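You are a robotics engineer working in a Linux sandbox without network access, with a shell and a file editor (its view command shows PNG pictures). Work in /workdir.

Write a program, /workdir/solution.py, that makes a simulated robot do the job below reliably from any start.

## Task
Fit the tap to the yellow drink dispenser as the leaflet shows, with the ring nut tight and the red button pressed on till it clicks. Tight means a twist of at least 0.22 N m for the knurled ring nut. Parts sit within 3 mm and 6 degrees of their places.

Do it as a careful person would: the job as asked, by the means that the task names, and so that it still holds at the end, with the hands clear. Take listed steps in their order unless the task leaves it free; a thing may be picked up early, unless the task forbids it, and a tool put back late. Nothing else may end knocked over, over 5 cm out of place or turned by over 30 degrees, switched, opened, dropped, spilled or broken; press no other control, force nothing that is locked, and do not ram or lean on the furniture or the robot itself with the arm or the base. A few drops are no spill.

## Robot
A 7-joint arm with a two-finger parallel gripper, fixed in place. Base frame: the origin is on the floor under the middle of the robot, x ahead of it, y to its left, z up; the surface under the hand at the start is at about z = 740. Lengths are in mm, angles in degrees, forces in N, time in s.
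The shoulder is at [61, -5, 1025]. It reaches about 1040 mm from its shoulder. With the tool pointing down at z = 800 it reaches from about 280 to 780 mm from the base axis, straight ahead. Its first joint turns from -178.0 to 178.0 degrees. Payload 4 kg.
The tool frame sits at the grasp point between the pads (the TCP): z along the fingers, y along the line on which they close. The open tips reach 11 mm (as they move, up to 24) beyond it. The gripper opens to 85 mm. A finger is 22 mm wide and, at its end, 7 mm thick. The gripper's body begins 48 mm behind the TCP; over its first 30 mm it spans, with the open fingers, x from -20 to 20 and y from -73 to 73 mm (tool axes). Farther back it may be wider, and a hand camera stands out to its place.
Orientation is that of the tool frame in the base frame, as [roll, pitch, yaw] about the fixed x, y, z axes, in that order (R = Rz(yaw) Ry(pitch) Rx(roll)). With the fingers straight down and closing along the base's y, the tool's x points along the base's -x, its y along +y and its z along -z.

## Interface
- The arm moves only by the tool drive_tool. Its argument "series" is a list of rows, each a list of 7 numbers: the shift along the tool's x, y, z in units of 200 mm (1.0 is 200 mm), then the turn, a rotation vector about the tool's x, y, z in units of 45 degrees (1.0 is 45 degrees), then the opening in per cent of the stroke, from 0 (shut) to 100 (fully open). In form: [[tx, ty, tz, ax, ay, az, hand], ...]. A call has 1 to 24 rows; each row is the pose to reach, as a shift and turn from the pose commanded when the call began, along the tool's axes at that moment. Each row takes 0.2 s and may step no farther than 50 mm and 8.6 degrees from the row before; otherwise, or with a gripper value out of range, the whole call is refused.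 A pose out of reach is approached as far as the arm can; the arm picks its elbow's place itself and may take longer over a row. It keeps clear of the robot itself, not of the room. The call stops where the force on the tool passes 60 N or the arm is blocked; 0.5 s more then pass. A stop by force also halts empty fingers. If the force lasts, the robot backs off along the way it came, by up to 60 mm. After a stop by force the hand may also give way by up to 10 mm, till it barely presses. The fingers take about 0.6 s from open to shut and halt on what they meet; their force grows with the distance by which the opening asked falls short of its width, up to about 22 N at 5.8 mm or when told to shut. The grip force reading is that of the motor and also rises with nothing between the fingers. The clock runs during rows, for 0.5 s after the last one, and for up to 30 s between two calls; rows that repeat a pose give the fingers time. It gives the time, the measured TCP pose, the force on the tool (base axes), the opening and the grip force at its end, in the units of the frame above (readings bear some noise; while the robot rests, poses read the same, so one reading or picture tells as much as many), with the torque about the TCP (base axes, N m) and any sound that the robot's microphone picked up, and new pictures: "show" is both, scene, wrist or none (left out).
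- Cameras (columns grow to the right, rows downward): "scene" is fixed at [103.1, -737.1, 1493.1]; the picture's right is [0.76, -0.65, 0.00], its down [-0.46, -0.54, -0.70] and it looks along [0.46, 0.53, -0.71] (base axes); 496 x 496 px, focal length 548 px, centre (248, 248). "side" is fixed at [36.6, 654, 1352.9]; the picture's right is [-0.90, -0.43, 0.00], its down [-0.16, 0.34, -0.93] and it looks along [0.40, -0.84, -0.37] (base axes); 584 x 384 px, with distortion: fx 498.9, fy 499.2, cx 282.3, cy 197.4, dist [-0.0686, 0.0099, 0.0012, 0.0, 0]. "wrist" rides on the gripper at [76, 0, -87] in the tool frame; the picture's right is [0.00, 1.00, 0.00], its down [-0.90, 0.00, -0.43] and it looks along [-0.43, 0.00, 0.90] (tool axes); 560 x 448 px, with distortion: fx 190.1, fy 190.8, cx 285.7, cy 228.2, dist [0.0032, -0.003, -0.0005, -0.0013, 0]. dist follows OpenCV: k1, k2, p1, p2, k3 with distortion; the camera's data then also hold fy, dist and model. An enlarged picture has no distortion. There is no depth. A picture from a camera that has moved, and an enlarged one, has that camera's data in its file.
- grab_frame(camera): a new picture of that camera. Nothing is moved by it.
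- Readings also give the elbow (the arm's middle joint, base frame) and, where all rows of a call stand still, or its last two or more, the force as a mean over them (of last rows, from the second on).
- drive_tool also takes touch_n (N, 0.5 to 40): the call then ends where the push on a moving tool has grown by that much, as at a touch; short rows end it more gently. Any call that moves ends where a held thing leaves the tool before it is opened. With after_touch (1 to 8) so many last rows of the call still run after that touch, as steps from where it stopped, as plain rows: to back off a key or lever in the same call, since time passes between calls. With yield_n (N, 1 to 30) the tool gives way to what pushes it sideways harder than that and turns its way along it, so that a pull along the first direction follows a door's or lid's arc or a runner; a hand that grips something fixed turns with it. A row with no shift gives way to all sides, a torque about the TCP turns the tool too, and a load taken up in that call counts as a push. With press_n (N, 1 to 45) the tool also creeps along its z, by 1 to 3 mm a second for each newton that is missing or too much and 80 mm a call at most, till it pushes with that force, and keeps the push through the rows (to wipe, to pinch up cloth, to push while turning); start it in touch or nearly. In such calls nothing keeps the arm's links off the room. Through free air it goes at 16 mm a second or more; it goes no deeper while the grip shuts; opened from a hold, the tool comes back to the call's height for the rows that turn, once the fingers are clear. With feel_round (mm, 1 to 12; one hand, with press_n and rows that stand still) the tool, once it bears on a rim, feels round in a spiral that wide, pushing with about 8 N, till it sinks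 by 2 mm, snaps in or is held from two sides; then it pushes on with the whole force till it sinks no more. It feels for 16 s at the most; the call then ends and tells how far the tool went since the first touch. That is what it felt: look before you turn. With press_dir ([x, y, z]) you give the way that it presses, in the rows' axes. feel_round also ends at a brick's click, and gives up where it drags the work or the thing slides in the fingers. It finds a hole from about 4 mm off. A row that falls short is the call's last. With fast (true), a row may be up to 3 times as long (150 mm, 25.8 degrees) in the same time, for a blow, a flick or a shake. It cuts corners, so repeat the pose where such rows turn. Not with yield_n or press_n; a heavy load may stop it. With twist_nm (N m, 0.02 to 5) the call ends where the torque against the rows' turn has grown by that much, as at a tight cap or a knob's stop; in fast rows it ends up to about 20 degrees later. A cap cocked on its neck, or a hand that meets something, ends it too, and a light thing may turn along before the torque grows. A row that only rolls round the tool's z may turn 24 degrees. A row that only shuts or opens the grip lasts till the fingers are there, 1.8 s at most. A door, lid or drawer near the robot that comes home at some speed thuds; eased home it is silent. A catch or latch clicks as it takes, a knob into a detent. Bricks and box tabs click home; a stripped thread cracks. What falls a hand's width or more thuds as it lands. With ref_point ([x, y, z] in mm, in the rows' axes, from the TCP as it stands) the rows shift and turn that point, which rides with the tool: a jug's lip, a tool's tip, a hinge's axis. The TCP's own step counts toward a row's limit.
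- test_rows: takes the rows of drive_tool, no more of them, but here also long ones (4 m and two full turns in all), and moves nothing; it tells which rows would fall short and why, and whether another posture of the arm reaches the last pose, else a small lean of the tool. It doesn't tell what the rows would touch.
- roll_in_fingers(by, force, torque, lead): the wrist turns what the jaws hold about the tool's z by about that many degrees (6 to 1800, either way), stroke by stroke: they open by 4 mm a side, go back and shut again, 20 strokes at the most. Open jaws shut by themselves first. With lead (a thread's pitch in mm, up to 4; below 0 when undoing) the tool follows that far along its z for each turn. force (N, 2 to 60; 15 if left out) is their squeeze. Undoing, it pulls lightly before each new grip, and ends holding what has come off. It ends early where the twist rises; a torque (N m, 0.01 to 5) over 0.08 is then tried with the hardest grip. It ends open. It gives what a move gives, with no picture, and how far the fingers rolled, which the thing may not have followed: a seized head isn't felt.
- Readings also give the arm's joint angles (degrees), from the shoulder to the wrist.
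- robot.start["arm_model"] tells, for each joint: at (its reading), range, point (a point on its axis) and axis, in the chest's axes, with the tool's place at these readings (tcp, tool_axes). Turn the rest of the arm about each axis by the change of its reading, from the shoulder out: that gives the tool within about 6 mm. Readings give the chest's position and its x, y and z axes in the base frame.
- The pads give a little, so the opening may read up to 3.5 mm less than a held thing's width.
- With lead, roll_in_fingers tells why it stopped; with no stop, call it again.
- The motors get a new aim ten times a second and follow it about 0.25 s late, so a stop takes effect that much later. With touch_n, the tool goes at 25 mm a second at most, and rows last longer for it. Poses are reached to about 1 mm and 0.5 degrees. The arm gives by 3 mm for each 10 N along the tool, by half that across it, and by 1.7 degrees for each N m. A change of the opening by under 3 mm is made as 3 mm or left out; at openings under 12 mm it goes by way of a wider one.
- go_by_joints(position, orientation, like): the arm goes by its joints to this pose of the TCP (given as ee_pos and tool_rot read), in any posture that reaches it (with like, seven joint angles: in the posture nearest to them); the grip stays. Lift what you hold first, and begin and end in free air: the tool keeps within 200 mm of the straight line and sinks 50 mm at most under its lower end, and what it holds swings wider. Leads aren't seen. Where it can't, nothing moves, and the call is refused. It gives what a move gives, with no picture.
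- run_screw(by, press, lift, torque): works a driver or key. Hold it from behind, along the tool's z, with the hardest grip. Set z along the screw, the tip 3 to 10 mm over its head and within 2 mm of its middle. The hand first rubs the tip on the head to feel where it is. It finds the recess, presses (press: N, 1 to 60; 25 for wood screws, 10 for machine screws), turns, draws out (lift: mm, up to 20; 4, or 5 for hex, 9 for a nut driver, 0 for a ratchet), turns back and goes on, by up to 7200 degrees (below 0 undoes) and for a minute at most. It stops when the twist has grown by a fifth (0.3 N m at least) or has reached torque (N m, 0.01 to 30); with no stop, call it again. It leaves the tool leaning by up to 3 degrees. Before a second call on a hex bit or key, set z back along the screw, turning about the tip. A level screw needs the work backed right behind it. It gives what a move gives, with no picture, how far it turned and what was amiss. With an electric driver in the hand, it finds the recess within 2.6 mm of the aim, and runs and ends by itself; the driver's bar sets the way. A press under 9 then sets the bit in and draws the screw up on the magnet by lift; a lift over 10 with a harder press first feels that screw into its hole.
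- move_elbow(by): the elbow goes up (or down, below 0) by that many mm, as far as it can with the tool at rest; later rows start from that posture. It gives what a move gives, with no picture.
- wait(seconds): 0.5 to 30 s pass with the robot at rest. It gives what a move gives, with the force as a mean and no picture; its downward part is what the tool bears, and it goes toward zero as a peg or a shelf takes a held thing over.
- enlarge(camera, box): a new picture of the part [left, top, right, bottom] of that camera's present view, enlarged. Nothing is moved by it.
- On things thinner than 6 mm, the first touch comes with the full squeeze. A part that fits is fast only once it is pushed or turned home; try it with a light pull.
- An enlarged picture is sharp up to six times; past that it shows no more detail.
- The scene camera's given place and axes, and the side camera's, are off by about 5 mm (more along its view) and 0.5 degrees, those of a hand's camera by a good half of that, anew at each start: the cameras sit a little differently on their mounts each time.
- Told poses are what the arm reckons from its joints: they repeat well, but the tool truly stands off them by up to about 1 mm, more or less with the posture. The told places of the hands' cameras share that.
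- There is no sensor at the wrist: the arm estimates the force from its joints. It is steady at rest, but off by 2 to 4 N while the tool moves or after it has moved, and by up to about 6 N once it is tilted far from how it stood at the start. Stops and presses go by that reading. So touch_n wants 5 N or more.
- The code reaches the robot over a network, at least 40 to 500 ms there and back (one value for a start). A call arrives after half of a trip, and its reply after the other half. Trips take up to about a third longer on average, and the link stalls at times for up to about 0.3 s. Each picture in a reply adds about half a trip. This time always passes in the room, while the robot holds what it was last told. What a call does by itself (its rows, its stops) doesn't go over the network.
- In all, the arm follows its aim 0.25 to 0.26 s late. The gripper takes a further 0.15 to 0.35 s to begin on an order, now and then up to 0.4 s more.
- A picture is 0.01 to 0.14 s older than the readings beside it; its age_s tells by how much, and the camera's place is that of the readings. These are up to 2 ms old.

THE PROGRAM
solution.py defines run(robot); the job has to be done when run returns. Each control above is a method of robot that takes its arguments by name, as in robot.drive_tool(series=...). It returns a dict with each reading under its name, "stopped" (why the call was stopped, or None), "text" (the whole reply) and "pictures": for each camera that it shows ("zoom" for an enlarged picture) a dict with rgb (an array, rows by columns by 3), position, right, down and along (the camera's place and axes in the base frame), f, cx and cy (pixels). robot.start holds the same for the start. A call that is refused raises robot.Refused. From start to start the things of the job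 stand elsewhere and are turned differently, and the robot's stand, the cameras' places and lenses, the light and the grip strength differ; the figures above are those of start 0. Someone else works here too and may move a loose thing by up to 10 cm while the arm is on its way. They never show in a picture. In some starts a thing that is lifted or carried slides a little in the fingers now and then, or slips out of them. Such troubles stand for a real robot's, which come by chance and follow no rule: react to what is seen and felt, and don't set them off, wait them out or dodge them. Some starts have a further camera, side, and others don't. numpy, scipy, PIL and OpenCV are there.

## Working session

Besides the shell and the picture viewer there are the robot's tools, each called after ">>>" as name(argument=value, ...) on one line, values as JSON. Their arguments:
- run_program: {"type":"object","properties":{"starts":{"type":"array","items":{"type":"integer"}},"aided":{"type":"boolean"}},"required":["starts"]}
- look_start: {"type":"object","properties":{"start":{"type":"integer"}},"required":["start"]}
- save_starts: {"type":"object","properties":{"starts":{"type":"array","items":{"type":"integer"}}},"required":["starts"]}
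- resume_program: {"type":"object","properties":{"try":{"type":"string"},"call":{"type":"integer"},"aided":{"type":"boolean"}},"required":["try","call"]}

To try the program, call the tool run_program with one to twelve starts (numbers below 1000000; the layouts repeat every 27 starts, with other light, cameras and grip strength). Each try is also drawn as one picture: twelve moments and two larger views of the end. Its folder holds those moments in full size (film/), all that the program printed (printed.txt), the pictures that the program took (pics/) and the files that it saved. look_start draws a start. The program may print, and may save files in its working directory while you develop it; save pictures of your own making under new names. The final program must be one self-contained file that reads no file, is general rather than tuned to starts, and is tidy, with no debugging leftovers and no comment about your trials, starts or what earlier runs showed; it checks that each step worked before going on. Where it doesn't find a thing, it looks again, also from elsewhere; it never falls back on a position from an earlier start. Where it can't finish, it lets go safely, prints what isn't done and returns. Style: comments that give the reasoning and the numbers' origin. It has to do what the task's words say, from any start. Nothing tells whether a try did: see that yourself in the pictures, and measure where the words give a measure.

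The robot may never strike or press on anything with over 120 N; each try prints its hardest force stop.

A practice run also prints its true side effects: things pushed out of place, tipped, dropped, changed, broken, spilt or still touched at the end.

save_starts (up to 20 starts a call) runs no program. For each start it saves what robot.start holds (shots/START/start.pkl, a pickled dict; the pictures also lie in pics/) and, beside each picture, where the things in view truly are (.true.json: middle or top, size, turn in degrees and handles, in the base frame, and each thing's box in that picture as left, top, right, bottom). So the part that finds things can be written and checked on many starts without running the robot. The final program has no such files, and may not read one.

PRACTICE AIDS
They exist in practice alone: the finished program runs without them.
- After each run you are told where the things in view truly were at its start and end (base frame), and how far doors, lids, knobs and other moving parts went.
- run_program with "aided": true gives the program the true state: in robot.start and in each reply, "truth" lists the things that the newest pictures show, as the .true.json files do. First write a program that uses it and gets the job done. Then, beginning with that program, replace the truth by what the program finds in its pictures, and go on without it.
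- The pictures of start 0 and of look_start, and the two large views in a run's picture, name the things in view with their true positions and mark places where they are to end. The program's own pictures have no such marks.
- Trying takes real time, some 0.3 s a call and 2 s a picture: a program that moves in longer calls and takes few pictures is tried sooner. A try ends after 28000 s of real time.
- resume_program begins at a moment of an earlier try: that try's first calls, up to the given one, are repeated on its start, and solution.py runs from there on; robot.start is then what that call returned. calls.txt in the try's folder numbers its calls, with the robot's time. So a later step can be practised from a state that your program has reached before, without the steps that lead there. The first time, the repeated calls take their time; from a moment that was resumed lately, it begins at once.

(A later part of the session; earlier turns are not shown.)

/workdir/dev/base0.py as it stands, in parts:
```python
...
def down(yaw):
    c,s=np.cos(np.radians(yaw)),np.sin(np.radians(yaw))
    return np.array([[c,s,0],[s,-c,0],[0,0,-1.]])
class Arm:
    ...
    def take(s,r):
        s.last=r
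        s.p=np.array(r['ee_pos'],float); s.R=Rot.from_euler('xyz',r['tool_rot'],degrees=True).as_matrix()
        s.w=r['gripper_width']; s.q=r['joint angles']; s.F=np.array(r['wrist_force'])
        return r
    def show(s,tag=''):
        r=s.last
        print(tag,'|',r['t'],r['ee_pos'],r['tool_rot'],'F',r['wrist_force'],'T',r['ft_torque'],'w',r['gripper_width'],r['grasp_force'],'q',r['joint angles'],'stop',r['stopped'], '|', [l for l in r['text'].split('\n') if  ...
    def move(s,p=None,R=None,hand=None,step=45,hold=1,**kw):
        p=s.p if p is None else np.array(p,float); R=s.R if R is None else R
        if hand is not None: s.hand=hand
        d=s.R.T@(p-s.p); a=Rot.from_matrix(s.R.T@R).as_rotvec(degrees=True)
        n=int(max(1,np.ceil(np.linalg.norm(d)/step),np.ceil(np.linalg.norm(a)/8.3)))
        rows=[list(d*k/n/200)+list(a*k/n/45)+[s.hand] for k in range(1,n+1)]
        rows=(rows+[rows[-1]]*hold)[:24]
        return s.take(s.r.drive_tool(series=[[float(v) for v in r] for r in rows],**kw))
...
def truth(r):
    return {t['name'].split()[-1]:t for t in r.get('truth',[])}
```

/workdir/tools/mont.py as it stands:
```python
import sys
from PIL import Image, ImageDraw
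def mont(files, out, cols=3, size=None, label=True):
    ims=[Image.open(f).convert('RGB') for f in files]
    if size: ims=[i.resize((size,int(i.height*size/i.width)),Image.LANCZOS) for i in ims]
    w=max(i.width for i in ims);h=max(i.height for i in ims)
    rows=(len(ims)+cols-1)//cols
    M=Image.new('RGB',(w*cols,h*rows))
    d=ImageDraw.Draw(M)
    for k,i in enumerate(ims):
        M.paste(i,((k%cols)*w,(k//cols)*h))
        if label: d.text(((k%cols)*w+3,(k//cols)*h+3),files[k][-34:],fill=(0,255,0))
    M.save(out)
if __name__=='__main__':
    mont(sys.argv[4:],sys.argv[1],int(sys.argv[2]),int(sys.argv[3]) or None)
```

View /tmp/a.png

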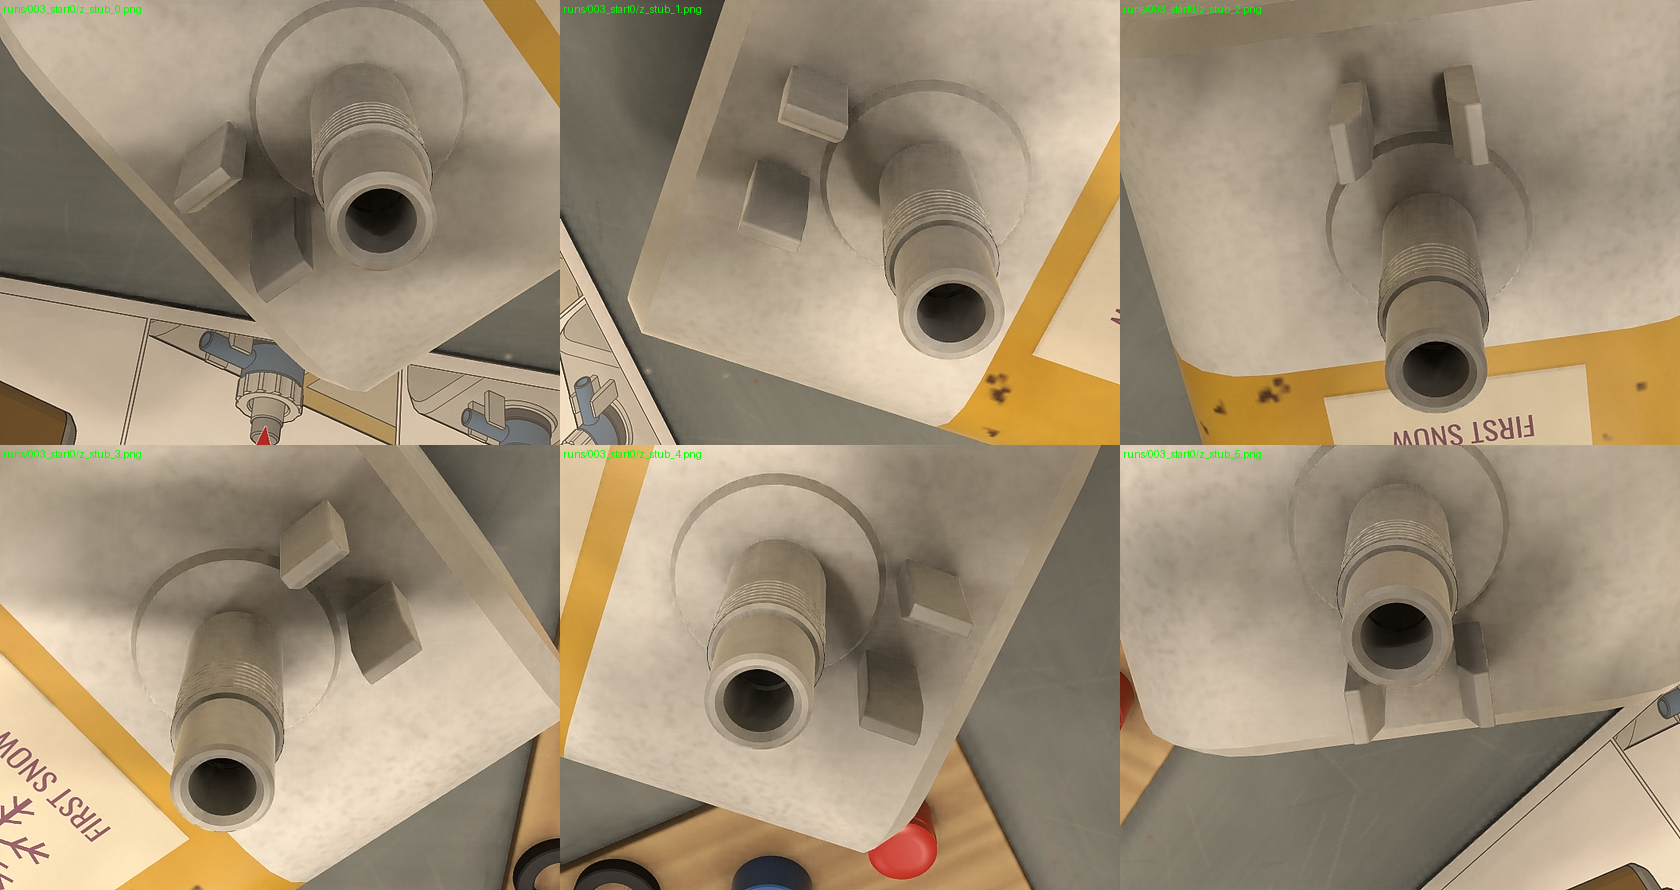

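View /tmp/b.png

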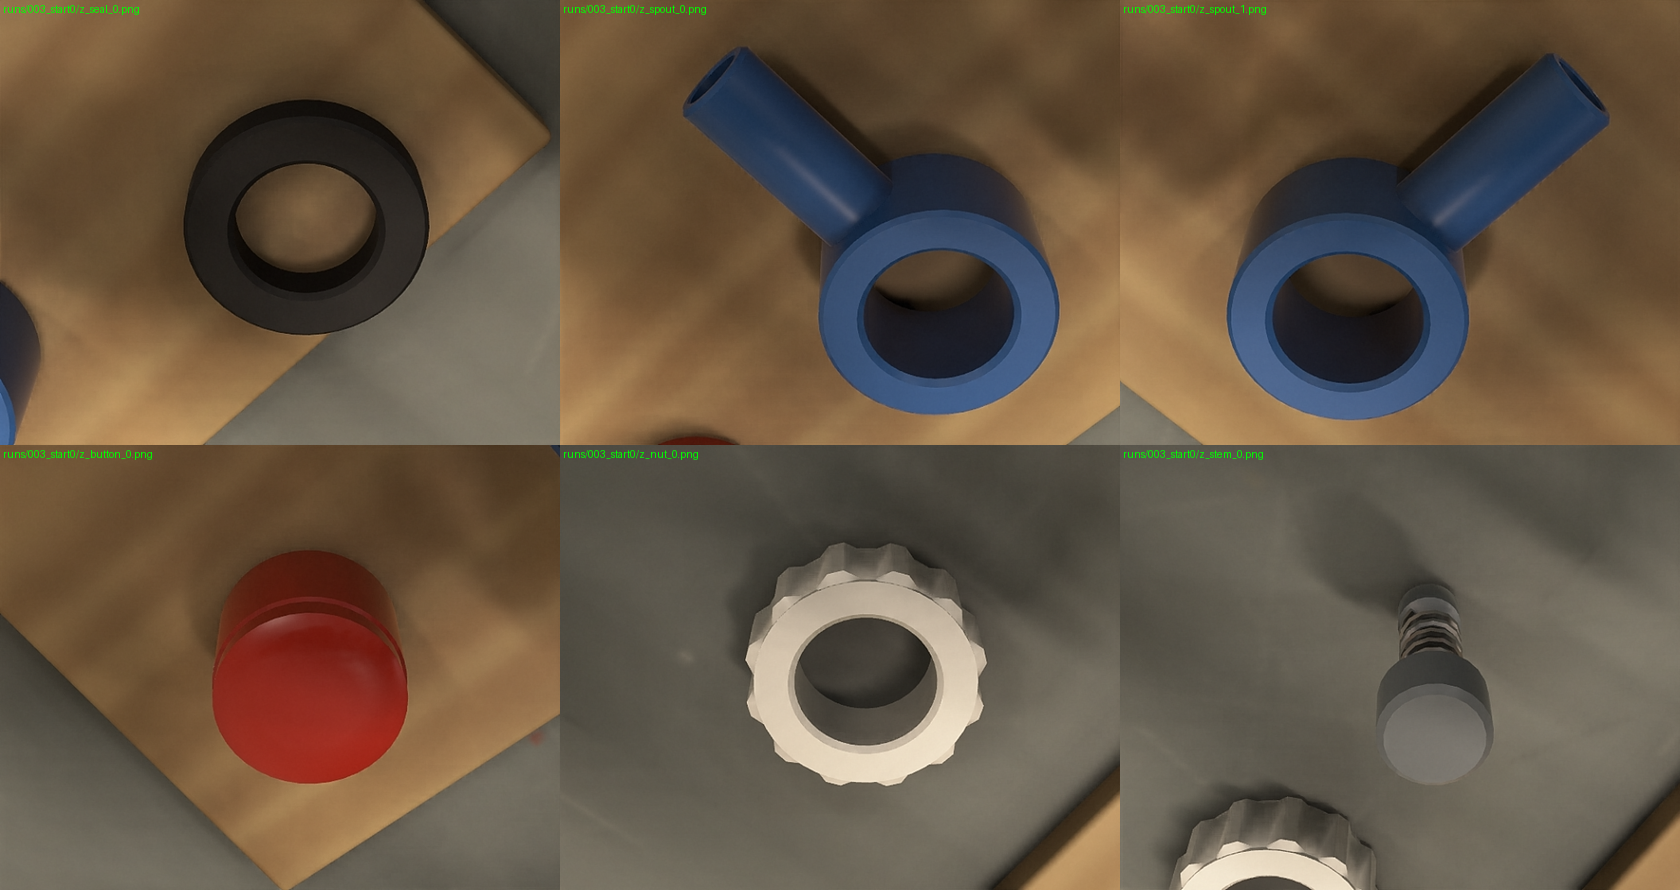

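View /workdir/runs/003_start0/film.png

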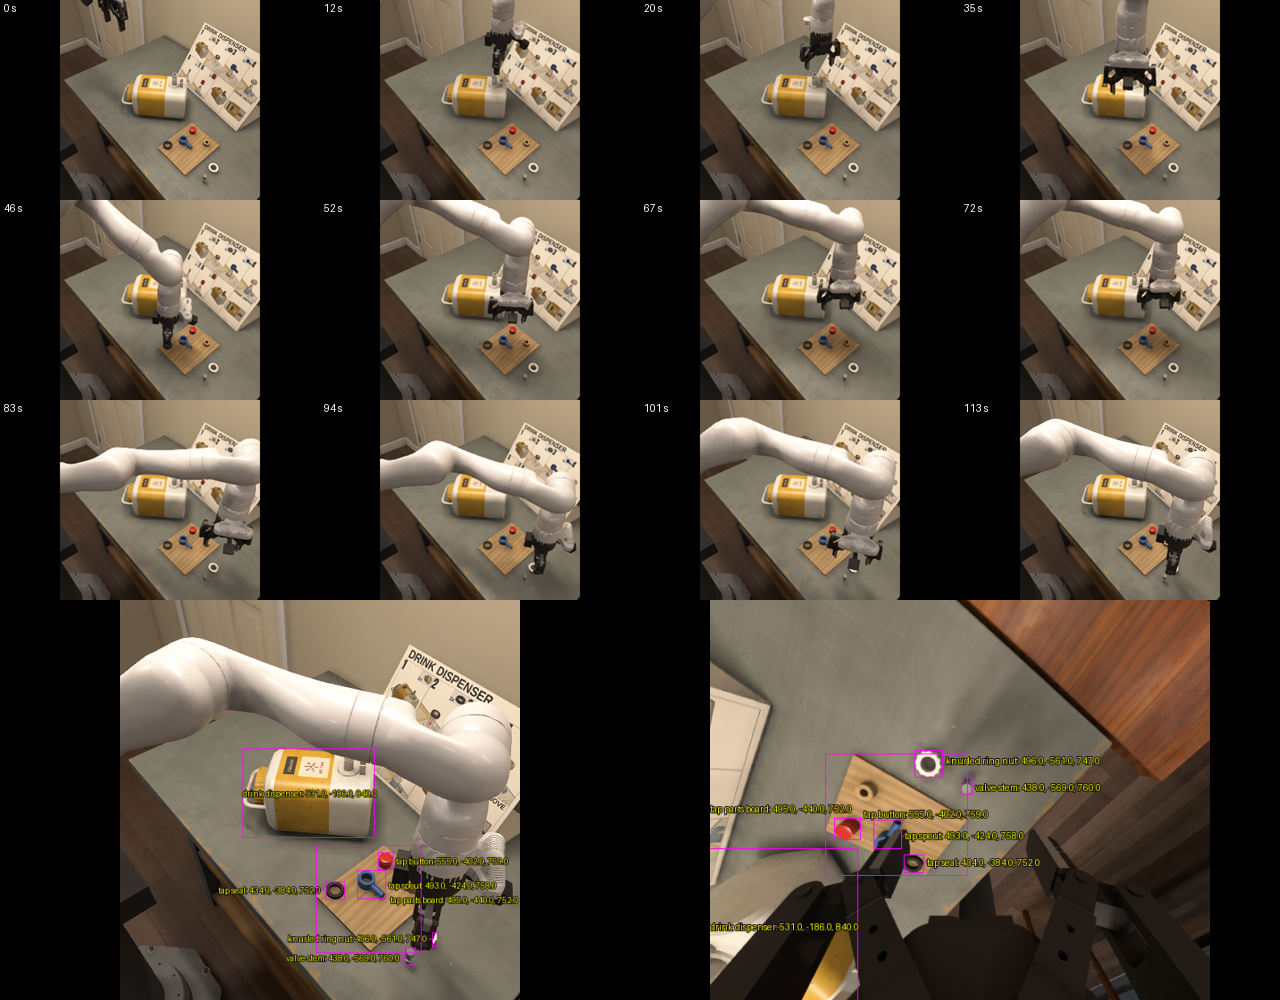

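```bash
cd /workdir; cat > dev/meas.py <<'EOF'
import pickle,numpy as np,cv2
from scipy.optimize import least_squares
from scipy.spatial.transform import Rotation as Rot
from scipy.ndimage import map_coordinates,gaussian_filter
def cam(z,cal):
    M=np.array([z['right'],z['down'],z['along']]).T
    M=Rot.from_matrix(M).as_matrix()
    return z['position']+M@cal[:3], M@Rot.from_rotvec(cal[3:],degrees=True).as_matrix()
def proj(z,cal,P):
    c,M=cam(z,cal); v=(np.asarray(P)-c)@M
    return np.stack([z['cx']+z['f']*v[...,0]/v[...,2], z['cy']+z.get('fy',z['f'])*v[...,1]/v[...,2]],-1)
def back(z,cal,uv,h):
    c,M=cam(z,cal); uv=np.asarray(uv,float)
    d=np.stack([(uv[...,0]-z['cx'])/z['f'],(uv[...,1]-z['cy'])/z.get('fy',z['f']),np.ones(uv.shape[:-1])],-1)@M.T
    return c+d*((h-c[2])/d[...,2])[...,None]
EOF
python3 - <<'EOF'
import sys; sys.path.insert(0,'dev')
from meas import *
L=pickle.load(open('runs/003_start0/log.pkl','rb'))
for l in L[:4]:
    print(l['name'],l['box'],{k:v for k,v in l['zoom'].items() if k!='rgb'},l['zoom']['rgb'].shape)
    print('  cam in tool',l['R'].T@(l['zoom']['position']-l['p']), l['R'].T@l['zoom']['right'], l['R'].T@l['zoom']['along'])
# bore contours
E=[]
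for l in L[:7]:
    g=cv2.GaussianBlur(l['zoom']['rgb'].astype(np.float32).mean(2),(0,0),1)
    uv=proj(l['zoom'],np.zeros(6),[589,-248,940])
    m=(g<85).astype(np.uint8); n,lab,st,ce=cv2.connectedComponentsWithStats(m)
    k=min([k for k in range(1,n) if st[k,4]>800],key=lambda k:np.linalg.norm(ce[k]-uv))
    th=np.linspace(0,2*np.pi,90,endpoint=False); rr=np.arange(15,50,.1)
    xs=ce[k][0]+np.cos(th)[:,None]*rr; ys=ce[k][1]+np.sin(th)[:,None]*rr
    pr=map_coordinates(g,[ys,xs],order=3); j=np.gradient(pr,axis=1).argmax(1)
    pts=np.stack([xs[range(90),j],ys[range(90),j]],1)
    E.append(pts); print(l['name'],uv,ce[k],st[k])
for off in (0,0.5):
  def res(x):
    r=[]
    for l,p in zip(L,E):
        P=back(l['zoom'],x[4:],p+off,x[2]); r.append(np.hypot(P[:,0]-x[0],P[:,1]-x[1])-x[3])
    return np.concatenate(r+[x[4:7]/3*.1,x[7:]/.3*.1])
  s=least_squares(res,[589,-248,939,5.5,0,0,0,0,0,0],loss='soft_l1',f_scale=.1); print(s.x.round(2),np.median(abs(s.fun)))
EOF
```

```text
stub_hi [237, 172, 331, 247] {'position': array([ 521.9, -264.6, 1127. ]), 'right': array([-0.0786,  0.9969,  0.0011]), 'down': array([0.899 , 0.0703, 0.4323]), 'along': array([ 0.4309,  0.0349, -0.9018]), 'f': 1132.7, 'cx': 289.8, 'cy': 333.4, 'age_s': 0.071} (445, 560, 3)
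  cam in tool [ 76.92085824   0.71501895 -86.83438441] [ 0.00188522  0.999992   -0.00110329] [-0.43073293  0.00173891  0.90255315]
stub_0 [229, 186, 339, 274] {'position': array([ 522.3, -264.8, 1071.8]), 'right': array([-0.0783,  0.9969,  0.001 ]), 'down': array([0.899 , 0.0703, 0.4323]), 'along': array([ 0.4309,  0.0347, -0.9017]), 'f': 965.6, 'cx': 288.2, 'cy': 213.5, 'age_s': 0.096} (445, 560, 3)
  cam in tool [ 77.06538721   0.25922984 -87.33463742] [-1.58990389e-04  9.99970237e-01 -9.99724032e-04] [-4.30719789e-01  7.85007131e-04  9.02453122e-01]
stub_1 [230, 185, 340, 273] {'position': array([ 565.5, -327.4, 1072.3]), 'right': array([-8.992e-01,  4.376e-01,  7.000e-04]), 'down': array([0.3955, 0.8122, 0.4289]), 'along': array([ 0.1871,  0.3858, -0.9034]), 'f': 965.6, 'cx': 283.1, 'cy': 218.6, 'age_s': 0.102} (445, 560, 3)
  cam in tool [ 76.32511143   0.88244288 -86.93410527] [-8.71867188e-04  1.00002682e+00 -7.03047668e-04] [-4.31925848e-01  2.10869510e-04  9.01897792e-01]
stub_2 [230, 184, 340, 272] {'position': array([ 641.2, -321.9, 1072.7]), 'right': array([-0.8277, -0.5611, -0.0032]), 'down': array([-0.5074,  0.7461,  0.4312]), 'along': array([-0.2395,  0.3586, -0.9023]), 'f': 964.6, 'cx': 283.1, 'cy': 223.5, 'age_s': 0.091} (445, 560, 3)
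  cam in tool [ 75.51970502   0.34758013 -87.00174333] [ 5.83757957e-04  9.99965157e-01 -2.90531560e-04] [-4.31215475e-01  4.24938063e-04  9.02304014e-01]
stub_hi [353.11778614 222.78148494] [371.44730518 206.79471335] [ 341  178   62   59 2913]
stub_0 [362.47239899 240.64501138] [380.24774158 219.91924446] [ 345  188   71   65 3653]
stub_1 [367.59513595 325.11158155] [391.09942639 311.83365201] [ 358  283   67   59 3138]
stub_2 [296.30489142 371.79117122] [318.29055912 369.19584479] [ 283  341   73   57 3273]
stub_3 [210.85812593 344.0294652 ] [222.06961399 340.99637083] [ 189  313   67   57 3031]
stub_4 [194.88748258 264.76411318] [198.07770664 255.14901048] [ 164  224   69   63 3436]
stub_5 [269.11976318 209.89482596] [275.76411186 190.14992232] [ 240  157   72   67 3862]
[ 5.8755e+02 -2.4804e+02  9.4882e+02  5.3700e+00 -1.3700e+00  8.1500e+00
 -4.5400e+00  9.4000e-01 -3.4000e-01 -8.5000e-01] 0.0561459057090028
[ 5.8755e+02 -2.4805e+02  9.4889e+02  5.3600e+00 -1.4400e+00  8.1600e+00
 -4.5400e+00  9.6000e-01 -3.4000e-01 -8.8000e-01] 0.05601876600675926
```

```bash
cd /workdir; cat > dev/e2.py <<'EOF'
def run(robot):
    a=Arm(robot); T=truth(robot.start)
    S=np.array([588,-248,940.])
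    az=np.degrees(np.arctan2(S[1],S[0]-60))
    def cin(r):
        z=r['pictures']['wrist']; R=Rot.from_euler('xyz',r['tool_rot'],degrees=True).as_matrix()
        return (R.T@(z['position']-r['ee_pos'])).round(2),(R.T@z['along']).round(4),(R.T@z['right']).round(4)
    for k,rel in enumerate([-150,-90,-30,30]):
        r=a.move([S[0],S[1],985],down(az+rel),show='wrist'); a.show('over %d'%rel); print(cin(r))
        for j in range(2):
            a.take(robot.wait(seconds=0.5)); a.show('  w')
        r=robot.grab_frame(camera='wrist'); print(list(r.keys()),r['text'])
        r=a.move(show='wrist'); a.show('  zero'); print(cin(r))
        for j in range(3):
            r=a.move([S[0],S[1],985],down(az+rel),show='wrist'); a.show('  again'); print(cin(r))
EOF
cat dev/base0.py dev/e2.py > solution.py
```

```text
(no output)
```

>>> run_program(starts=[0], aided=true)

```text
start 0: the program ran to its end; ended at 45 s after 32 calls; force stops 0; side effects: none; picture: runs/004_start0/film.png
truly, at the start (base frame, mm): drink dispenser middle [531.0, -186.0, 840.0], turned -47.0 degrees; tap seal middle [434.0, -384.0, 752.0], turned 113.0 degrees; tap spout middle [493.0, -424.0, 758.0], turned -90.0 degrees; valve stem middle [438.0, -569.0, 760.0], turned -109.0 degrees; knurled ring nut middle [496.0, -561.0, 747.0], turned 153.0 degrees; tap button middle [555.0, -402.0, 759.0], turned -90.0 degrees
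truly, at the end (base frame, mm): drink dispenser middle [531.0, -186.0, 840.0], turned -47.0 degrees; tap seal middle [434.0, -384.0, 752.0], turned 113.0 degrees; tap spout middle [493.0, -424.0, 758.0], turned -90.0 degrees; valve stem middle [438.0, -569.0, 760.0], turned -109.0 degrees; knurled ring nut middle [496.0, -561.0, 747.0], turned 153.0 degrees; tap button middle [555.0, -402.0, 759.0], turned -90.0 degrees; dispenser leaflet middle [819.0, -319.0, 873.0], turned -97.0 degrees; tap parts board middle [495.0, -440.0, 752.0], turned -90.0 degrees
6, 0.1, -55.4] F [0.2, 1.7, -0.8] T [-0.16, -0.18, 0.07] w 85.2 0.1 q [-22.4, 40.2, 6.7, 59.1, -4.8, 80.8, -27.0] stop None | ["joints allow a turn about the tool's z of: [170.0, -230.0]"]
(array([ 75.64,   0.29, -87.34]), array([-4.313e-01, -4.000e-04,  9.022e-01]), array([0.0014, 1.    , 0.0011]))
over 30 | 35.9 [587.6, -248.2, 984.8] [179.9, -0.1, 5.0] F [-0.8, 1.9, -0.5] T [-0.34, -0.31, 0.1] w 85.2 0.0 q [-28.2, 40.6, -6.3, 58.9, 4.2, 80.6, 27.7] stop None | ["joints allow a turn about the tool's z of: [230.0, -170.0]"]
(array([ 75.78,  -0.26, -87.07]), array([-4.313e-01, -6.000e-04,  9.022e-01]), array([9.0e-04, 1.0e+00, 1.2e-03]))
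  w | 37.4 [587.6, -248.2, 984.9] [179.9, -0.1, 4.9] F [-0.8, 1.9, -0.6] T [-0.34, -0.32, 0.1] w 85.2 0.0 q [-28.2, 40.6, -6.3, 58.9, 4.2, 80.6, 27.6] stop None | ['mean force: [-0.81, 1.85, -0.58]']
  w | 38.7 [587.6, -248.2, 984.9] [179.9, -0.1, 4.9] F [-0.8, 1.9, -0.5] T [-0.34, -0.32, 0.1] w 85.2 0.1 q [-28.2, 40.6, -6.3, 58.9, 4.2, 80.6, 27.6] stop None | ['mean force: [-0.8, 1.86, -0.56]']
['stopped', 'text', 'taken', 'truth', 'pictures'] taken
  zero | 40.4 [587.6, -248.2, 984.9] [179.9, -0.1, 4.9] F [-0.8, 1.8, -0.6] T [-0.32, -0.32, 0.09] w 85.2 0.0 q [-28.2, 40.6, -6.3, 58.9, 4.2, 80.6, 27.6] stop None | ['mean force: [-0.8, 1.85, -0.56]', "joints allow a turn about the tool's z of: [230.0, -170.0]"]
(array([ 75.77,  -0.29, -87.07]), array([-4.311e-01, -6.000e-04,  9.023e-01]), array([0.0012, 1.0001, 0.0012]))
  again | 41.8 [588.1, -247.4, 984.8] [179.9, -0.1, 4.9] F [-1.2, 2.1, -1.0] T [-0.39, -0.35, 0.12] w 85.2 0.1 q [-28.1, 40.6, -6.3, 58.8, 4.2, 80.6, 27.5] stop None | ["joints allow a turn about the tool's z of: [230.0, -170.0]"]
(array([ 75.77,  -0.29, -87.27]), array([-4.311e-01, -7.000e-04,  9.022e-01]), array([8.e-04, 1.e+00, 1.e-03]))
  again | 43.2 [587.6, -248.2, 984.9] [179.9, -0.1, 4.9] F [-1.1, 2.1, -0.5] T [-0.4, -0.37, 0.11] w 85.2 0.0 q [-28.2, 40.6, -6.3, 58.9, 4.2, 80.6, 27.6] stop None | ["joints allow a turn about the tool's z of: [230.0, -170.0]"]
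(array([ 75.68,  -0.5 , -86.97]), array([-4.309e-01, -8.000e-04,  9.024e-01]), array([9.0e-04, 1.0e+00, 1.3e-03]))
  again | 44.5 [588.3, -247.5, 985.0] [-179.8, 0.3, 4.9] F [-0.3, 2.1, -0.1] T [-0.27, -0.24, 0.03] w 85.2 0.1 q [-28.1, 41.1, -6.3, 58.0, 4.1, 81.5, 27.6] stop None | ["joints allow a turn about the tool's z of: [230.0, -170.0]"]
(array([ 75.71,  -0.1 , -87.  ]), array([-0.4301, -0.0015,  0.9029]), array([0.0011, 1.    , 0.0022]))
```

```bash
cd /workdir; R=$(ls -d runs/* | tail -1); sed -e 's/stop None.*//' -e 's/ T \[.*w 85/ w/' $R/printed.txt
```

```text
over -150 | 2.1 [588.0, -248.0, 984.7] [-179.9, -0.1, -175.1] F [-1.0, 1.9, -0.1] w.2 0.1 q [-10.2, 42.4, 33.1, 59.7, -21.6, 83.3, -136.4] 
(array([ 76.88,   0.5 , -86.97]), array([-0.4302,  0.0014,  0.9027]), array([ 2.1e-03,  1.0e+00, -5.0e-04]))
  w | 3.5 [588.0, -248.2, 984.8] [-179.8, 0.0, -175.1] F [-1.0, 1.8, -0.4] w.2 0.2 q [-10.2, 42.3, 33.2, 59.9, -21.6, 83.1, -136.4] 
  w | 4.8 [588.0, -248.1, 984.7] [-179.8, 0.0, -175.1] F [-0.9, 1.7, -0.3] w.2 0.1 q [-10.2, 42.4, 33.2, 59.9, -21.6, 83.1, -136.4] 
['stopped', 'text', 'taken', 'truth', 'pictures'] taken
  zero | 6.5 [588.0, -248.2, 984.8] [-179.8, 0.0, -175.1] F [-1.0, 1.7, -0.4] w.2 0.0 q [-10.2, 42.4, 33.2, 59.9, -21.6, 83.1, -136.4] 
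(array([ 76.91,   0.57, -87.  ]), array([-0.4299,  0.0015,  0.9029]), array([ 1.9e-03,  1.0e+00, -8.0e-04]))
  again | 7.9 [588.0, -248.2, 984.8] [-179.8, 0.0, -175.1] F [-1.0, 1.7, -0.3] w.2 0.0 q [-10.2, 42.4, 33.2, 59.9, -21.6, 83.1, -136.4] 
(array([ 76.91,   0.57, -87.  ]), array([-0.4299,  0.0016,  0.9029]), array([ 1.9e-03,  1.0e+00, -9.0e-04]))
  again | 9.2 [588.0, -247.6, 985.6] [179.5, 0.0, -175.1] F [-0.6, 1.7, -1.0] w.2 0.0 q [-10.7, 42.6, 32.9, 59.2, -22.0, 84.0, -136.3] 
(array([ 76.59,   0.6 , -87.1 ]), array([-0.4297,  0.0018,  0.9029]), array([ 0.002,  1.   , -0.001]))
  again | 10.6 [587.7, -248.1, 985.1] [-179.8, 0.0, -175.6] F [0.3, 2.6, -0.9] w.2 0.0 q [-10.1, 42.3, 33.3, 59.9, -21.7, 83.2, -136.9] 
(array([ 76.56,   0.57, -86.9 ]), array([-0.4302,  0.0016,  0.9028]), array([ 0.0019,  1.    , -0.001 ]))
over -90 | 13.4 [588.2, -248.3, 984.5] [-180.0, 0.0, -114.8] F [-0.8, 3.1, -2.1] w.2 0.0 q [-16.1, 40.9, 19.9, 59.4, -13.0, 81.6, -81.5] 
(array([ 76.  ,   0.69, -87.2 ]), array([-4.311e-01,  1.000e-04,  9.024e-01]), array([9.0000e-04, 1.0001e+00, 2.0000e-04]))
  w | 14.8 [588.4, -248.3, 984.8] [-179.9, 0.0, -114.9] F [-0.8, 2.9, -2.0] w.2 0.0 q [-16.1, 40.9, 19.9, 59.3, -13.0, 81.6, -81.5] 
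  w | 16.1 [588.4, -248.3, 984.8] [-179.9, 0.0, -114.9] F [-0.8, 2.8, -2.0] w.2 0.0 q [-16.1, 40.9, 19.9, 59.3, -13.0, 81.6, -81.5] 
['stopped', 'text', 'taken', 'truth', 'pictures'] taken
  zero | 17.9 [588.4, -248.3, 984.8] [-179.9, 0.0, -114.9] F [-0.8, 2.8, -2.0] w.2 0.0 q [-16.1, 40.9, 19.9, 59.3, -13.0, 81.6, -81.5] 
(array([ 76.12,   0.67, -87.3 ]), array([-0.4309,  0.0015,  0.9025]), array([ 1.5e-03,  1.0e+00, -9.0e-04]))
  again | 19.2 [587.7, -247.7, 985.2] [-179.9, 0.0, -114.9] F [-0.9, 3.1, -2.5] w.2 0.1 q [-16.0, 40.8, 19.9, 59.6, -13.0, 81.5, -81.6] 
(array([ 75.9 ,   0.67, -87.3 ]), array([-0.4311,  0.0013,  0.9024]), array([ 1.5e-03,  1.0e+00, -6.0e-04]))
  again | 20.5 [588.4, -248.4, 984.6] [179.6, 0.1, -115.4] F [-0.1, 2.3, -1.8] w.2 0.1 q [-16.3, 41.4, 20.0, 58.5, -13.2, 82.5, -82.0] 
(array([ 76.16,   0.46, -87.03]), array([-0.4315,  0.0018,  0.9021]), array([ 0.0017,  1.0001, -0.0011]))
  again | 21.9 [587.7, -247.6, 985.3] [-179.9, 0.0, -115.4] F [-0.2, 2.1, -2.1] w.2 0.1 q [-16.0, 40.8, 20.1, 59.6, -13.1, 81.5, -82.0] 
(array([ 76.16,   0.77, -86.8 ]), array([-0.4309,  0.0013,  0.9023]), array([ 1.900e-03,  9.999e-01, -4.000e-04]))
over -30 | 24.7 [588.2, -248.0, 985.1] [179.9, 0.0, -54.8] F [0.5, 1.8, -1.5] w.2 0.1 q [-22.1, 40.4, 6.8, 58.9, -4.4, 80.9, -26.8] 
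(array([ 75.77,   0.12, -87.2 ]), array([-4.309e-01, -3.000e-04,  9.024e-01]), array([1.2e-03, 1.0e+00, 9.0e-04]))
  w | 26.1 [588.2, -247.9, 984.9] [179.9, 0.0, -54.9] F [0.6, 1.8, -1.4] w.2 0.0 q [-22.1, 40.4, 6.8, 58.9, -4.4, 80.9, -26.9] 
  w | 27.4 [588.2, -247.9, 984.9] [179.9, 0.0, -54.9] F [0.5, 1.8, -1.5] w.2 0.0 q [-22.1, 40.4, 6.8, 58.9, -4.4, 80.9, -26.9] 
['stopped', 'text', 'taken', 'truth', 'pictures'] taken
  zero | 29.1 [588.2, -247.9, 984.9] [179.9, 0.0, -54.9] F [0.5, 1.9, -1.4] w.2 0.0 q [-22.1, 40.4, 6.8, 58.9, -4.4, 80.9, -26.9] 
(array([ 7.571e+01,  7.000e-02, -8.720e+01]), array([-4.313e-01, -2.000e-04,  9.022e-01]), array([1.6000e-03, 1.0001e+00, 1.0000e-03]))
  again | 30.4 [588.2, -247.9, 984.9] [179.9, 0.0, -55.4] F [0.9, 2.2, -1.3] w.2 0.1 q [-22.0, 40.4, 6.9, 58.9, -4.5, 80.9, -27.4] 
(array([ 75.5 ,   0.24, -87.  ]), array([-4.311e-01, -5.000e-04,  9.023e-01]), array([0.0014, 1.    , 0.0012]))
  again | 31.8 [588.1, -248.0, 984.9] [179.9, 0.0, -54.9] F [0.7, 2.4, -0.9] w.2 0.1 q [-22.1, 40.4, 6.8, 58.9, -4.4, 80.9, -26.9] 
(array([ 7.563e+01,  2.000e-02, -8.710e+01]), array([-4.310e-01,  1.000e-04,  9.023e-01]), array([2.e-03, 1.e+00, 8.e-04]))
  again | 33.2 [587.8, -248.3, 985.6] [-179.6, 0.1, -55.4] F [0.2, 1.7, -0.8] w.2 0.1 q [-22.4, 40.2, 6.7, 59.1, -4.8, 80.8, -27.0] 
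(array([ 75.64,   0.29, -87.34]), array([-4.313e-01, -4.000e-04,  9.022e-01]), array([0.0014, 1.    , 0.0011]))
over 30 | 35.9 [587.6, -248.2, 984.8] [179.9, -0.1, 5.0] F [-0.8, 1.9, -0.5] w.2 0.0 q [-28.2, 40.6, -6.3, 58.9, 4.2, 80.6, 27.7] 
(array([ 75.78,  -0.26, -87.07]), array([-4.313e-01, -6.000e-04,  9.022e-01]), array([9.0e-04, 1.0e+00, 1.2e-03]))
  w | 37.4 [587.6, -248.2, 984.9] [179.9, -0.1, 4.9] F [-0.8, 1.9, -0.6] w.2 0.0 q [-28.2, 40.6, -6.3, 58.9, 4.2, 80.6, 27.6] 
  w | 38.7 [587.6, -248.2, 984.9] [179.9, -0.1, 4.9] F [-0.8, 1.9, -0.5] w.2 0.1 q [-28.2, 40.6, -6.3, 58.9, 4.2, 80.6, 27.6] 
['stopped', 'text', 'taken', 'truth', 'pictures'] taken
  zero | 40.4 [587.6, -248.2, 984.9] [179.9, -0.1, 4.9] F [-0.8, 1.8, -0.6] w.2 0.0 q [-28.2, 40.6, -6.3, 58.9, 4.2, 80.6, 27.6] 
(array([ 75.77,  -0.29, -87.07]), array([-4.311e-01, -6.000e-04,  9.023e-01]), array([0.0012, 1.0001, 0.0012]))
  again | 41.8 [588.1, -247.4, 984.8] [179.9, -0.1, 4.9] F [-1.2, 2.1, -1.0] w.2 0.1 q [-28.1, 40.6, -6.3, 58.8, 4.2, 80.6, 27.5] 
(array([ 75.77,  -0.29, -87.27]), array([-4.311e-01, -7.000e-04,  9.022e-01]), array([8.e-04, 1.e+00, 1.e-03]))
  again | 43.2 [587.6, -248.2, 984.9] [179.9, -0.1, 4.9] F [-1.1, 2.1, -0.5] w.2 0.0 q [-28.2, 40.6, -6.3, 58.9, 4.2, 80.6, 27.6] 
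(array([ 75.68,  -0.5 , -86.97]), array([-4.309e-01, -8.000e-04,  9.024e-01]), array([9.0e-04, 1.0e+00, 1.3e-03]))
  again | 44.5 [588.3, -247.5, 985.0] [-179.8, 0.3, 4.9] F [-0.3, 2.1, -0.1] w.2 0.1 q [-28.1, 41.1, -6.3, 58.0, 4.1, 81.5, 27.6] 
(array([ 75.71,  -0.1 , -87.  ]), array([-0.4301, -0.0015,  0.9029]), array([0.0011, 1.    , 0.0022]))
```

```bash
cd /workdir; cat > dev/m1.py <<'EOF'
import sys; sys.path.insert(0,'dev')
from meas import *
L=pickle.load(open('runs/003_start0/log.pkl','rb'))
E=[]
for l in L[:7]:
    g=cv2.GaussianBlur(l['zoom']['rgb'].astype(np.float32).mean(2),(0,0),1)
    uv=proj(l['zoom'],np.zeros(6),[589,-248,940])
    m=(g<85).astype(np.uint8); n,lab,st,ce=cv2.connectedComponentsWithStats(m)
    k=min([k for k in range(1,n) if st[k,4]>800],key=lambda k:np.linalg.norm(ce[k]-uv))
    th=np.linspace(0,2*np.pi,90,endpoint=False); rr=np.arange(15,50,.1)
    xs=ce[k][0]+np.cos(th)[:,None]*rr; ys=ce[k][1]+np.sin(th)[:,None]*rr
    pr=map_coordinates(g,[ys,xs],order=3); j=np.gradient(pr,axis=1).argmax(1)
    pts=np.stack([xs[range(90),j],ys[range(90),j]],1)
    E.append(pts)
def viatool(l):
    z=dict(l['zoom']); R=l['R']; z['position']=l['p']+R@[76.3,0.15,-87.1]
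    z['right']=R@[0,1,0];z['down']=R@[-0.9024,0,-0.431];z['along']=R@[-0.431,0,0.9024]; return z
for name,Z in (('cam',[l['zoom'] for l in L]),('tool',[viatool(l) for l in L])):
  def res(x):
    r=[]
    for z,p in zip(Z,E):
        P=back(z,x[4:],p,x[2]); r.append(np.hypot(P[:,0]-x[0],P[:,1]-x[1])-x[3])
    return np.concatenate(r+[x[4:7]/3*1,x[7:]/.3*1,[(x[2]-939)*100]])
  s=least_squares(res,[589,-248,939,5.5,0,0,0,0,0,0],loss='linear'); print(name,s.x.round(2),np.median(abs(s.fun)))
  for z,p in zip(Z,E):
    P=back(z,s.x[4:],p,939)
    f=least_squares(lambda c:np.hypot(P[:,0]-c[0],P[:,1]-c[1])-c[2],[589,-248,5]); print('   ',(f.x-s.x[[0,1,3]]).round(2),f.fun.std().round(3))
EOF
python3 dev/m1.py
```

```text
cam [ 5.8751e+02 -2.4798e+02  9.3900e+02  5.4900e+00 -8.9000e-01  3.6800e+00
  5.0800e+00  9.2000e-01 -5.1000e-01 -2.6000e-01] 0.2032699075406379
    [ 0.14  0.04 -0.12] 0.018
    [ 0.02 -0.03 -0.18] 0.018
    [ 0.14 -0.35 -0.16] 0.19
    [-0.81  0.3   0.6 ] 0.953
    [ 0.53  0.02 -0.18] 0.025
    [0.04 0.07 0.01] 0.639
    [-0.16 -0.13  0.04] 0.414
tool [ 5.8805e+02 -2.4852e+02  9.3900e+02  5.5200e+00 -1.4000e+00  3.2100e+00
  4.3700e+00  8.3000e-01 -3.1000e-01 -1.6000e-01] 0.21422206925535114
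    [ 0.18  0.01 -0.12] 0.017
    [-0.07  0.36 -0.19] 0.016
    [ 0.08 -0.35 -0.16] 0.191
    [-0.64  0.23  0.6 ] 0.961
    [ 0.58  0.18 -0.19] 0.02
    [ 0.01 -0.12  0.02] 0.645
    [-0.27 -0.3   0.04] 0.415
```

```bash
cd /workdir; cat > dev/m2.py <<'EOF'
import sys; sys.path.insert(0,'dev')
from meas import *
np.set_printoptions(suppress=True,linewidth=160)
L=pickle.load(open('runs/003_start0/log.pkl','rb'))
th=np.linspace(0,2*np.pi,120,endpoint=False)
def circ(c,r,t=th): return np.stack([c[0]+r*np.cos(t),c[1]+r*np.sin(t),c[2]+0*t],1)
def edges(z,cal,c,r,w):
    g=cv2.GaussianBlur(z['rgb'].astype(np.float32).mean(2),(0,0),.8)
    a=proj(z,cal,circ(c,r)); t=np.roll(a,-1,0)-np.roll(a,1,0); n=np.stack([t[:,1],-t[:,0]],1); n/=np.linalg.norm(n,axis=1)[:,None]
    rr=np.arange(-w,w+.01,.1); P=a[:,None]+n[:,None]*rr[None,:,None]
    pr=map_coordinates(g,[P[...,1],P[...,0]],order=3); j=abs(np.gradient(pr,axis=1)).argmax(1)
    return P[range(len(a)),j]
Z=[l['zoom'] for l in L[:7]]
x=np.array([587.5,-248,939,5.3,-.9,3.68,5.08,.92,-.51,-.26])
def viatool(l):
    z=dict(l['zoom']); R=l['R']; z['position']=l['p']+R@[76.3,0.15,-87.1]
    z['right']=R@[0,1,0];z['down']=R@[-0.9024,0,-0.431];z['along']=R@[-0.431,0,0.9024]; return z
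E=None
for w in (6,4,3):
    E=[edges(z,x[4:],x[:3],x[3],w) for z in Z]
    E2=[]
    for z,p in zip(Z,E):
        P=back(z,x[4:],p,939); f=least_squares(lambda c:np.hypot(P[:,0]-c[0],P[:,1]-c[1])-c[2],[x[0],x[1],5.3],loss='cauchy',f_scale=.05)
        E2.append(edges(z,x[4:],[f.x[0],f.x[1],939],f.x[2],2))
    E=E2
    def res(x,Z):
        r=[]
        for z,p in zip(Z,E):
            P=back(z,x[4:],p,x[2]); r.append((np.hypot(P[:,0]-x[0],P[:,1]-x[1])-x[3])/.15/np.sqrt(len(p)/3))
        return np.concatenate(r+[x[4:7]/3*1,x[7:]/.3*1,[(x[2]-939)*100]])
    x=least_squares(res,x,args=(Z,)).x
for name,ZZ in (('cam',Z),('tool',[viatool(l) for l in L[:7]])):
  s=least_squares(res,x,args=(ZZ,)); print(name,s.x.round(2))
  for z,p in zip(ZZ,E):
    P=back(z,s.x[4:],p,939)
    f=least_squares(lambda c:np.hypot(P[:,0]-c[0],P[:,1]-c[1])-c[2],[589,-248,5]); print('   ',(f.x-s.x[[0,1,3]]).round(2),f.fun.std().round(3))
pickle.dump(x,open('/tmp/x.pkl','wb'))
EOF
python3 dev/m2.py
```

```text
cam [ 587.21 -247.38  939.      5.59   -1.36    1.45   -1.78    0.15   -0.32   -0.13]
    [-0.    0.07 -0.02] 0.012
    [-0.01 -0.03 -0.01] 0.013
    [ 0.03 -0.14  0.  ] 0.012
    [-0.03  0.19  0.01] 0.017
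    [ 0.02 -0.13  0.01] 0.018
    [-0.01  0.02  0.  ] 0.015
    [-0.    0.03 -0.  ] 0.014
tool [ 587.7  -247.86  939.      5.64   -2.04    0.73   -3.07   -0.     -0.06   -0.02]
    [ 0.03  0.05 -0.03] 0.012
    [-0.11  0.33 -0.02] 0.013
    [-0.01 -0.14  0.01] 0.012
    [0.15 0.11 0.01] 0.016
    [0.08 0.01 0.  ] 0.015
    [-0.03 -0.18  0.01] 0.013
    [-0.12 -0.17  0.  ] 0.014
```

```bash
cd /workdir; cat > dev/m3.py <<'EOF'
import sys; sys.path.insert(0,'dev')
from meas import *
np.set_printoptions(suppress=True,linewidth=160)
L=pickle.load(open('runs/003_start0/log.pkl','rb'))
for l in L:
    print(l['name'],(l['zoom']['position']-l['p']-l['R']@[76.3,0.15,-87.1]).round(2), (l['R'].T@(l['zoom']['position']-l['p'])).round(2))
for i in range(14):
    s=pickle.load(open(f'shots/{i}/start.pkl','rb')); R=Rot.from_euler('xyz',s['tool_rot'],degrees=True).as_matrix(); z=s['pictures']['wrist']
    am=s['arm_model']
    print(i,(R.T@(z['position']-s['ee_pos'])).round(2),(R.T@z['along']).round(4),(R.T@z['right']).round(4), (np.array(am['tcp'])+s['chest position']-s['ee_pos']).round(1))
x=pickle.load(open('/tmp/x.pkl','rb'))
# upscaled views with height-scale overlays
from PIL import Image
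for k in (3,5):
    z=L[k]['zoom']; im=cv2.resize(z['rgb'],None,fx=2.5,fy=2.5,interpolation=cv2.INTER_CUBIC)
    th=np.linspace(0,2*np.pi,60)
    for r,h,col in [(5.6,939,(255,0,0)),(8.5,939,(0,255,0)),(10,922,(0,0,255)),(10,884,(255,0,255)),(22,884,(255,255,0))]:
        P=np.stack([x[0]+r*np.cos(th),x[1]+r*np.sin(th),h+0*th],1)
        for u in (proj(z,x[4:],P)+.5)*2.5-.5: cv2.circle(im,(int(round(u[0])),int(round(u[1]))),1,col,-1)
    Image.fromarray(im[:,150:1150]).save(f'/tmp/o{k}.png')
EOF
python3 dev/m3.py; python3 tools/mont.py /tmp/a.png 2 0 /tmp/o3.png /tmp/o5.png
```

```text
stub_hi [-0.66  0.52 -0.27] [ 76.92   0.72 -86.83]
stub_0 [-0.77  0.05  0.23] [ 77.07   0.26 -87.33]
stub_1 [-0.67  0.3  -0.17] [ 76.33   0.88 -86.93]
stub_2 [-0.6   0.54 -0.1 ] [ 75.52   0.35 -87.  ]
stub_3 [-0.32  0.2   0.03] [ 76.    -0.07 -87.13]
stub_4 [-0.38  0.61 -0.23] [ 76.68  -0.45 -86.87]
stub_5 [-0.49  0.56 -0.13] [ 77.04   0.06 -86.97]
seal_0 [-0.33  0.02  0.  ] [ 76.52   0.39 -87.1 ]
seal_1 [-0.36  0.52  0.37] [ 75.68   0.04 -87.47]
spout_0 [-0.02  0.22  0.43] [ 76.15   0.32 -87.53]
spout_1 [-0.42  0.42  0.8 ] [ 75.7    0.14 -87.9 ]
button_0 [-0.24  0.19  0.37] [ 76.31   0.46 -87.47]
button_1 [-0.36  0.65  0.03] [ 75.61  -0.13 -87.13]
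nut_0 [-0.3   0.36  0.37] [ 76.32   0.62 -87.47]
nut_1 [-0.72  0.46  0.2 ] [ 75.5    0.44 -87.3 ]
stem_0 [-0.13  0.02 -0.2 ] [ 76.4    0.23 -86.9 ]
stem_1 [-0.23  0.01  0.3 ] [ 76.16   0.34 -87.4 ]
0 [ 76.9    0.49 -87.  ] [-0.4302  0.0013  0.9027] [ 0.0012  1.     -0.0009] [0. 0. 0.]
1 [ 76.3    0.61 -87.  ] [-0.43    0.0009  0.9028] [ 0.0012  1.     -0.0004] [-0.2  0.   0.3]
2 [ 75.9  -0.1 -87.1] [-0.4308  0.0001  0.9025] [0.0005 1.     0.0001] [0.  0.  0.1]
3 [ 76.    0.6 -87. ] [-0.431  -0.0022  0.9024] [-0.0013  1.      0.0019] [-0.1  0.1 -0.2]
4 [ 75.95  -0.52 -87.33] [-0.4308 -0.001   0.9025] [-0.0001  1.      0.0011] [-0.2 -0.1 -0.1]
5 [ 76.2  -0.3 -86.9] [-0.4314 -0.0008  0.9022] [-0.0002  1.      0.0007] [ 0.3 -0.1  0. ]
6 [ 76.65  -0.42 -87.03] [-0.4294  0.0005  0.9031] [-0.      1.     -0.0006] [-0.2 -0.1  0.2]
7 [ 75.9   0.8 -87.1] [-0.4298 -0.0022  0.9029] [-0.0008  1.      0.0021] [0.1 0.1 0.1]
8 [ 75.95  -0.43 -86.93] [-0.4308  0.0012  0.9025] [ 0.0007  1.     -0.0009] [0.2 0.2 0.2]
9 [ 75.9   0.2 -87.1] [-0.4311 -0.0011  0.9023] [0.0005 1.     0.0015] [0.  0.1 0.1]
10 [ 75.8    0.33 -87.  ] [-0.4306  0.0012  0.9026] [ 0.0012  1.     -0.0009] [ 0.3 -0.1 -0.2]
11 [ 75.8   0.1 -87.1] [-0.4302  0.0001  0.9027] [-0.0003  1.     -0.0003] [ 0.1  0.  -0.1]
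12 [ 76.6   0.4 -87.1] [-0.4302 -0.0012  0.9027] [0.0001 1.     0.0013] [-0.1  0.   0.2]
13 [ 76.9   -0.05 -86.9 ] [-0.4318  0.0008  0.9019] [ 0.0008  1.     -0.0004] [ 0.2 -0.1  0.1]
```

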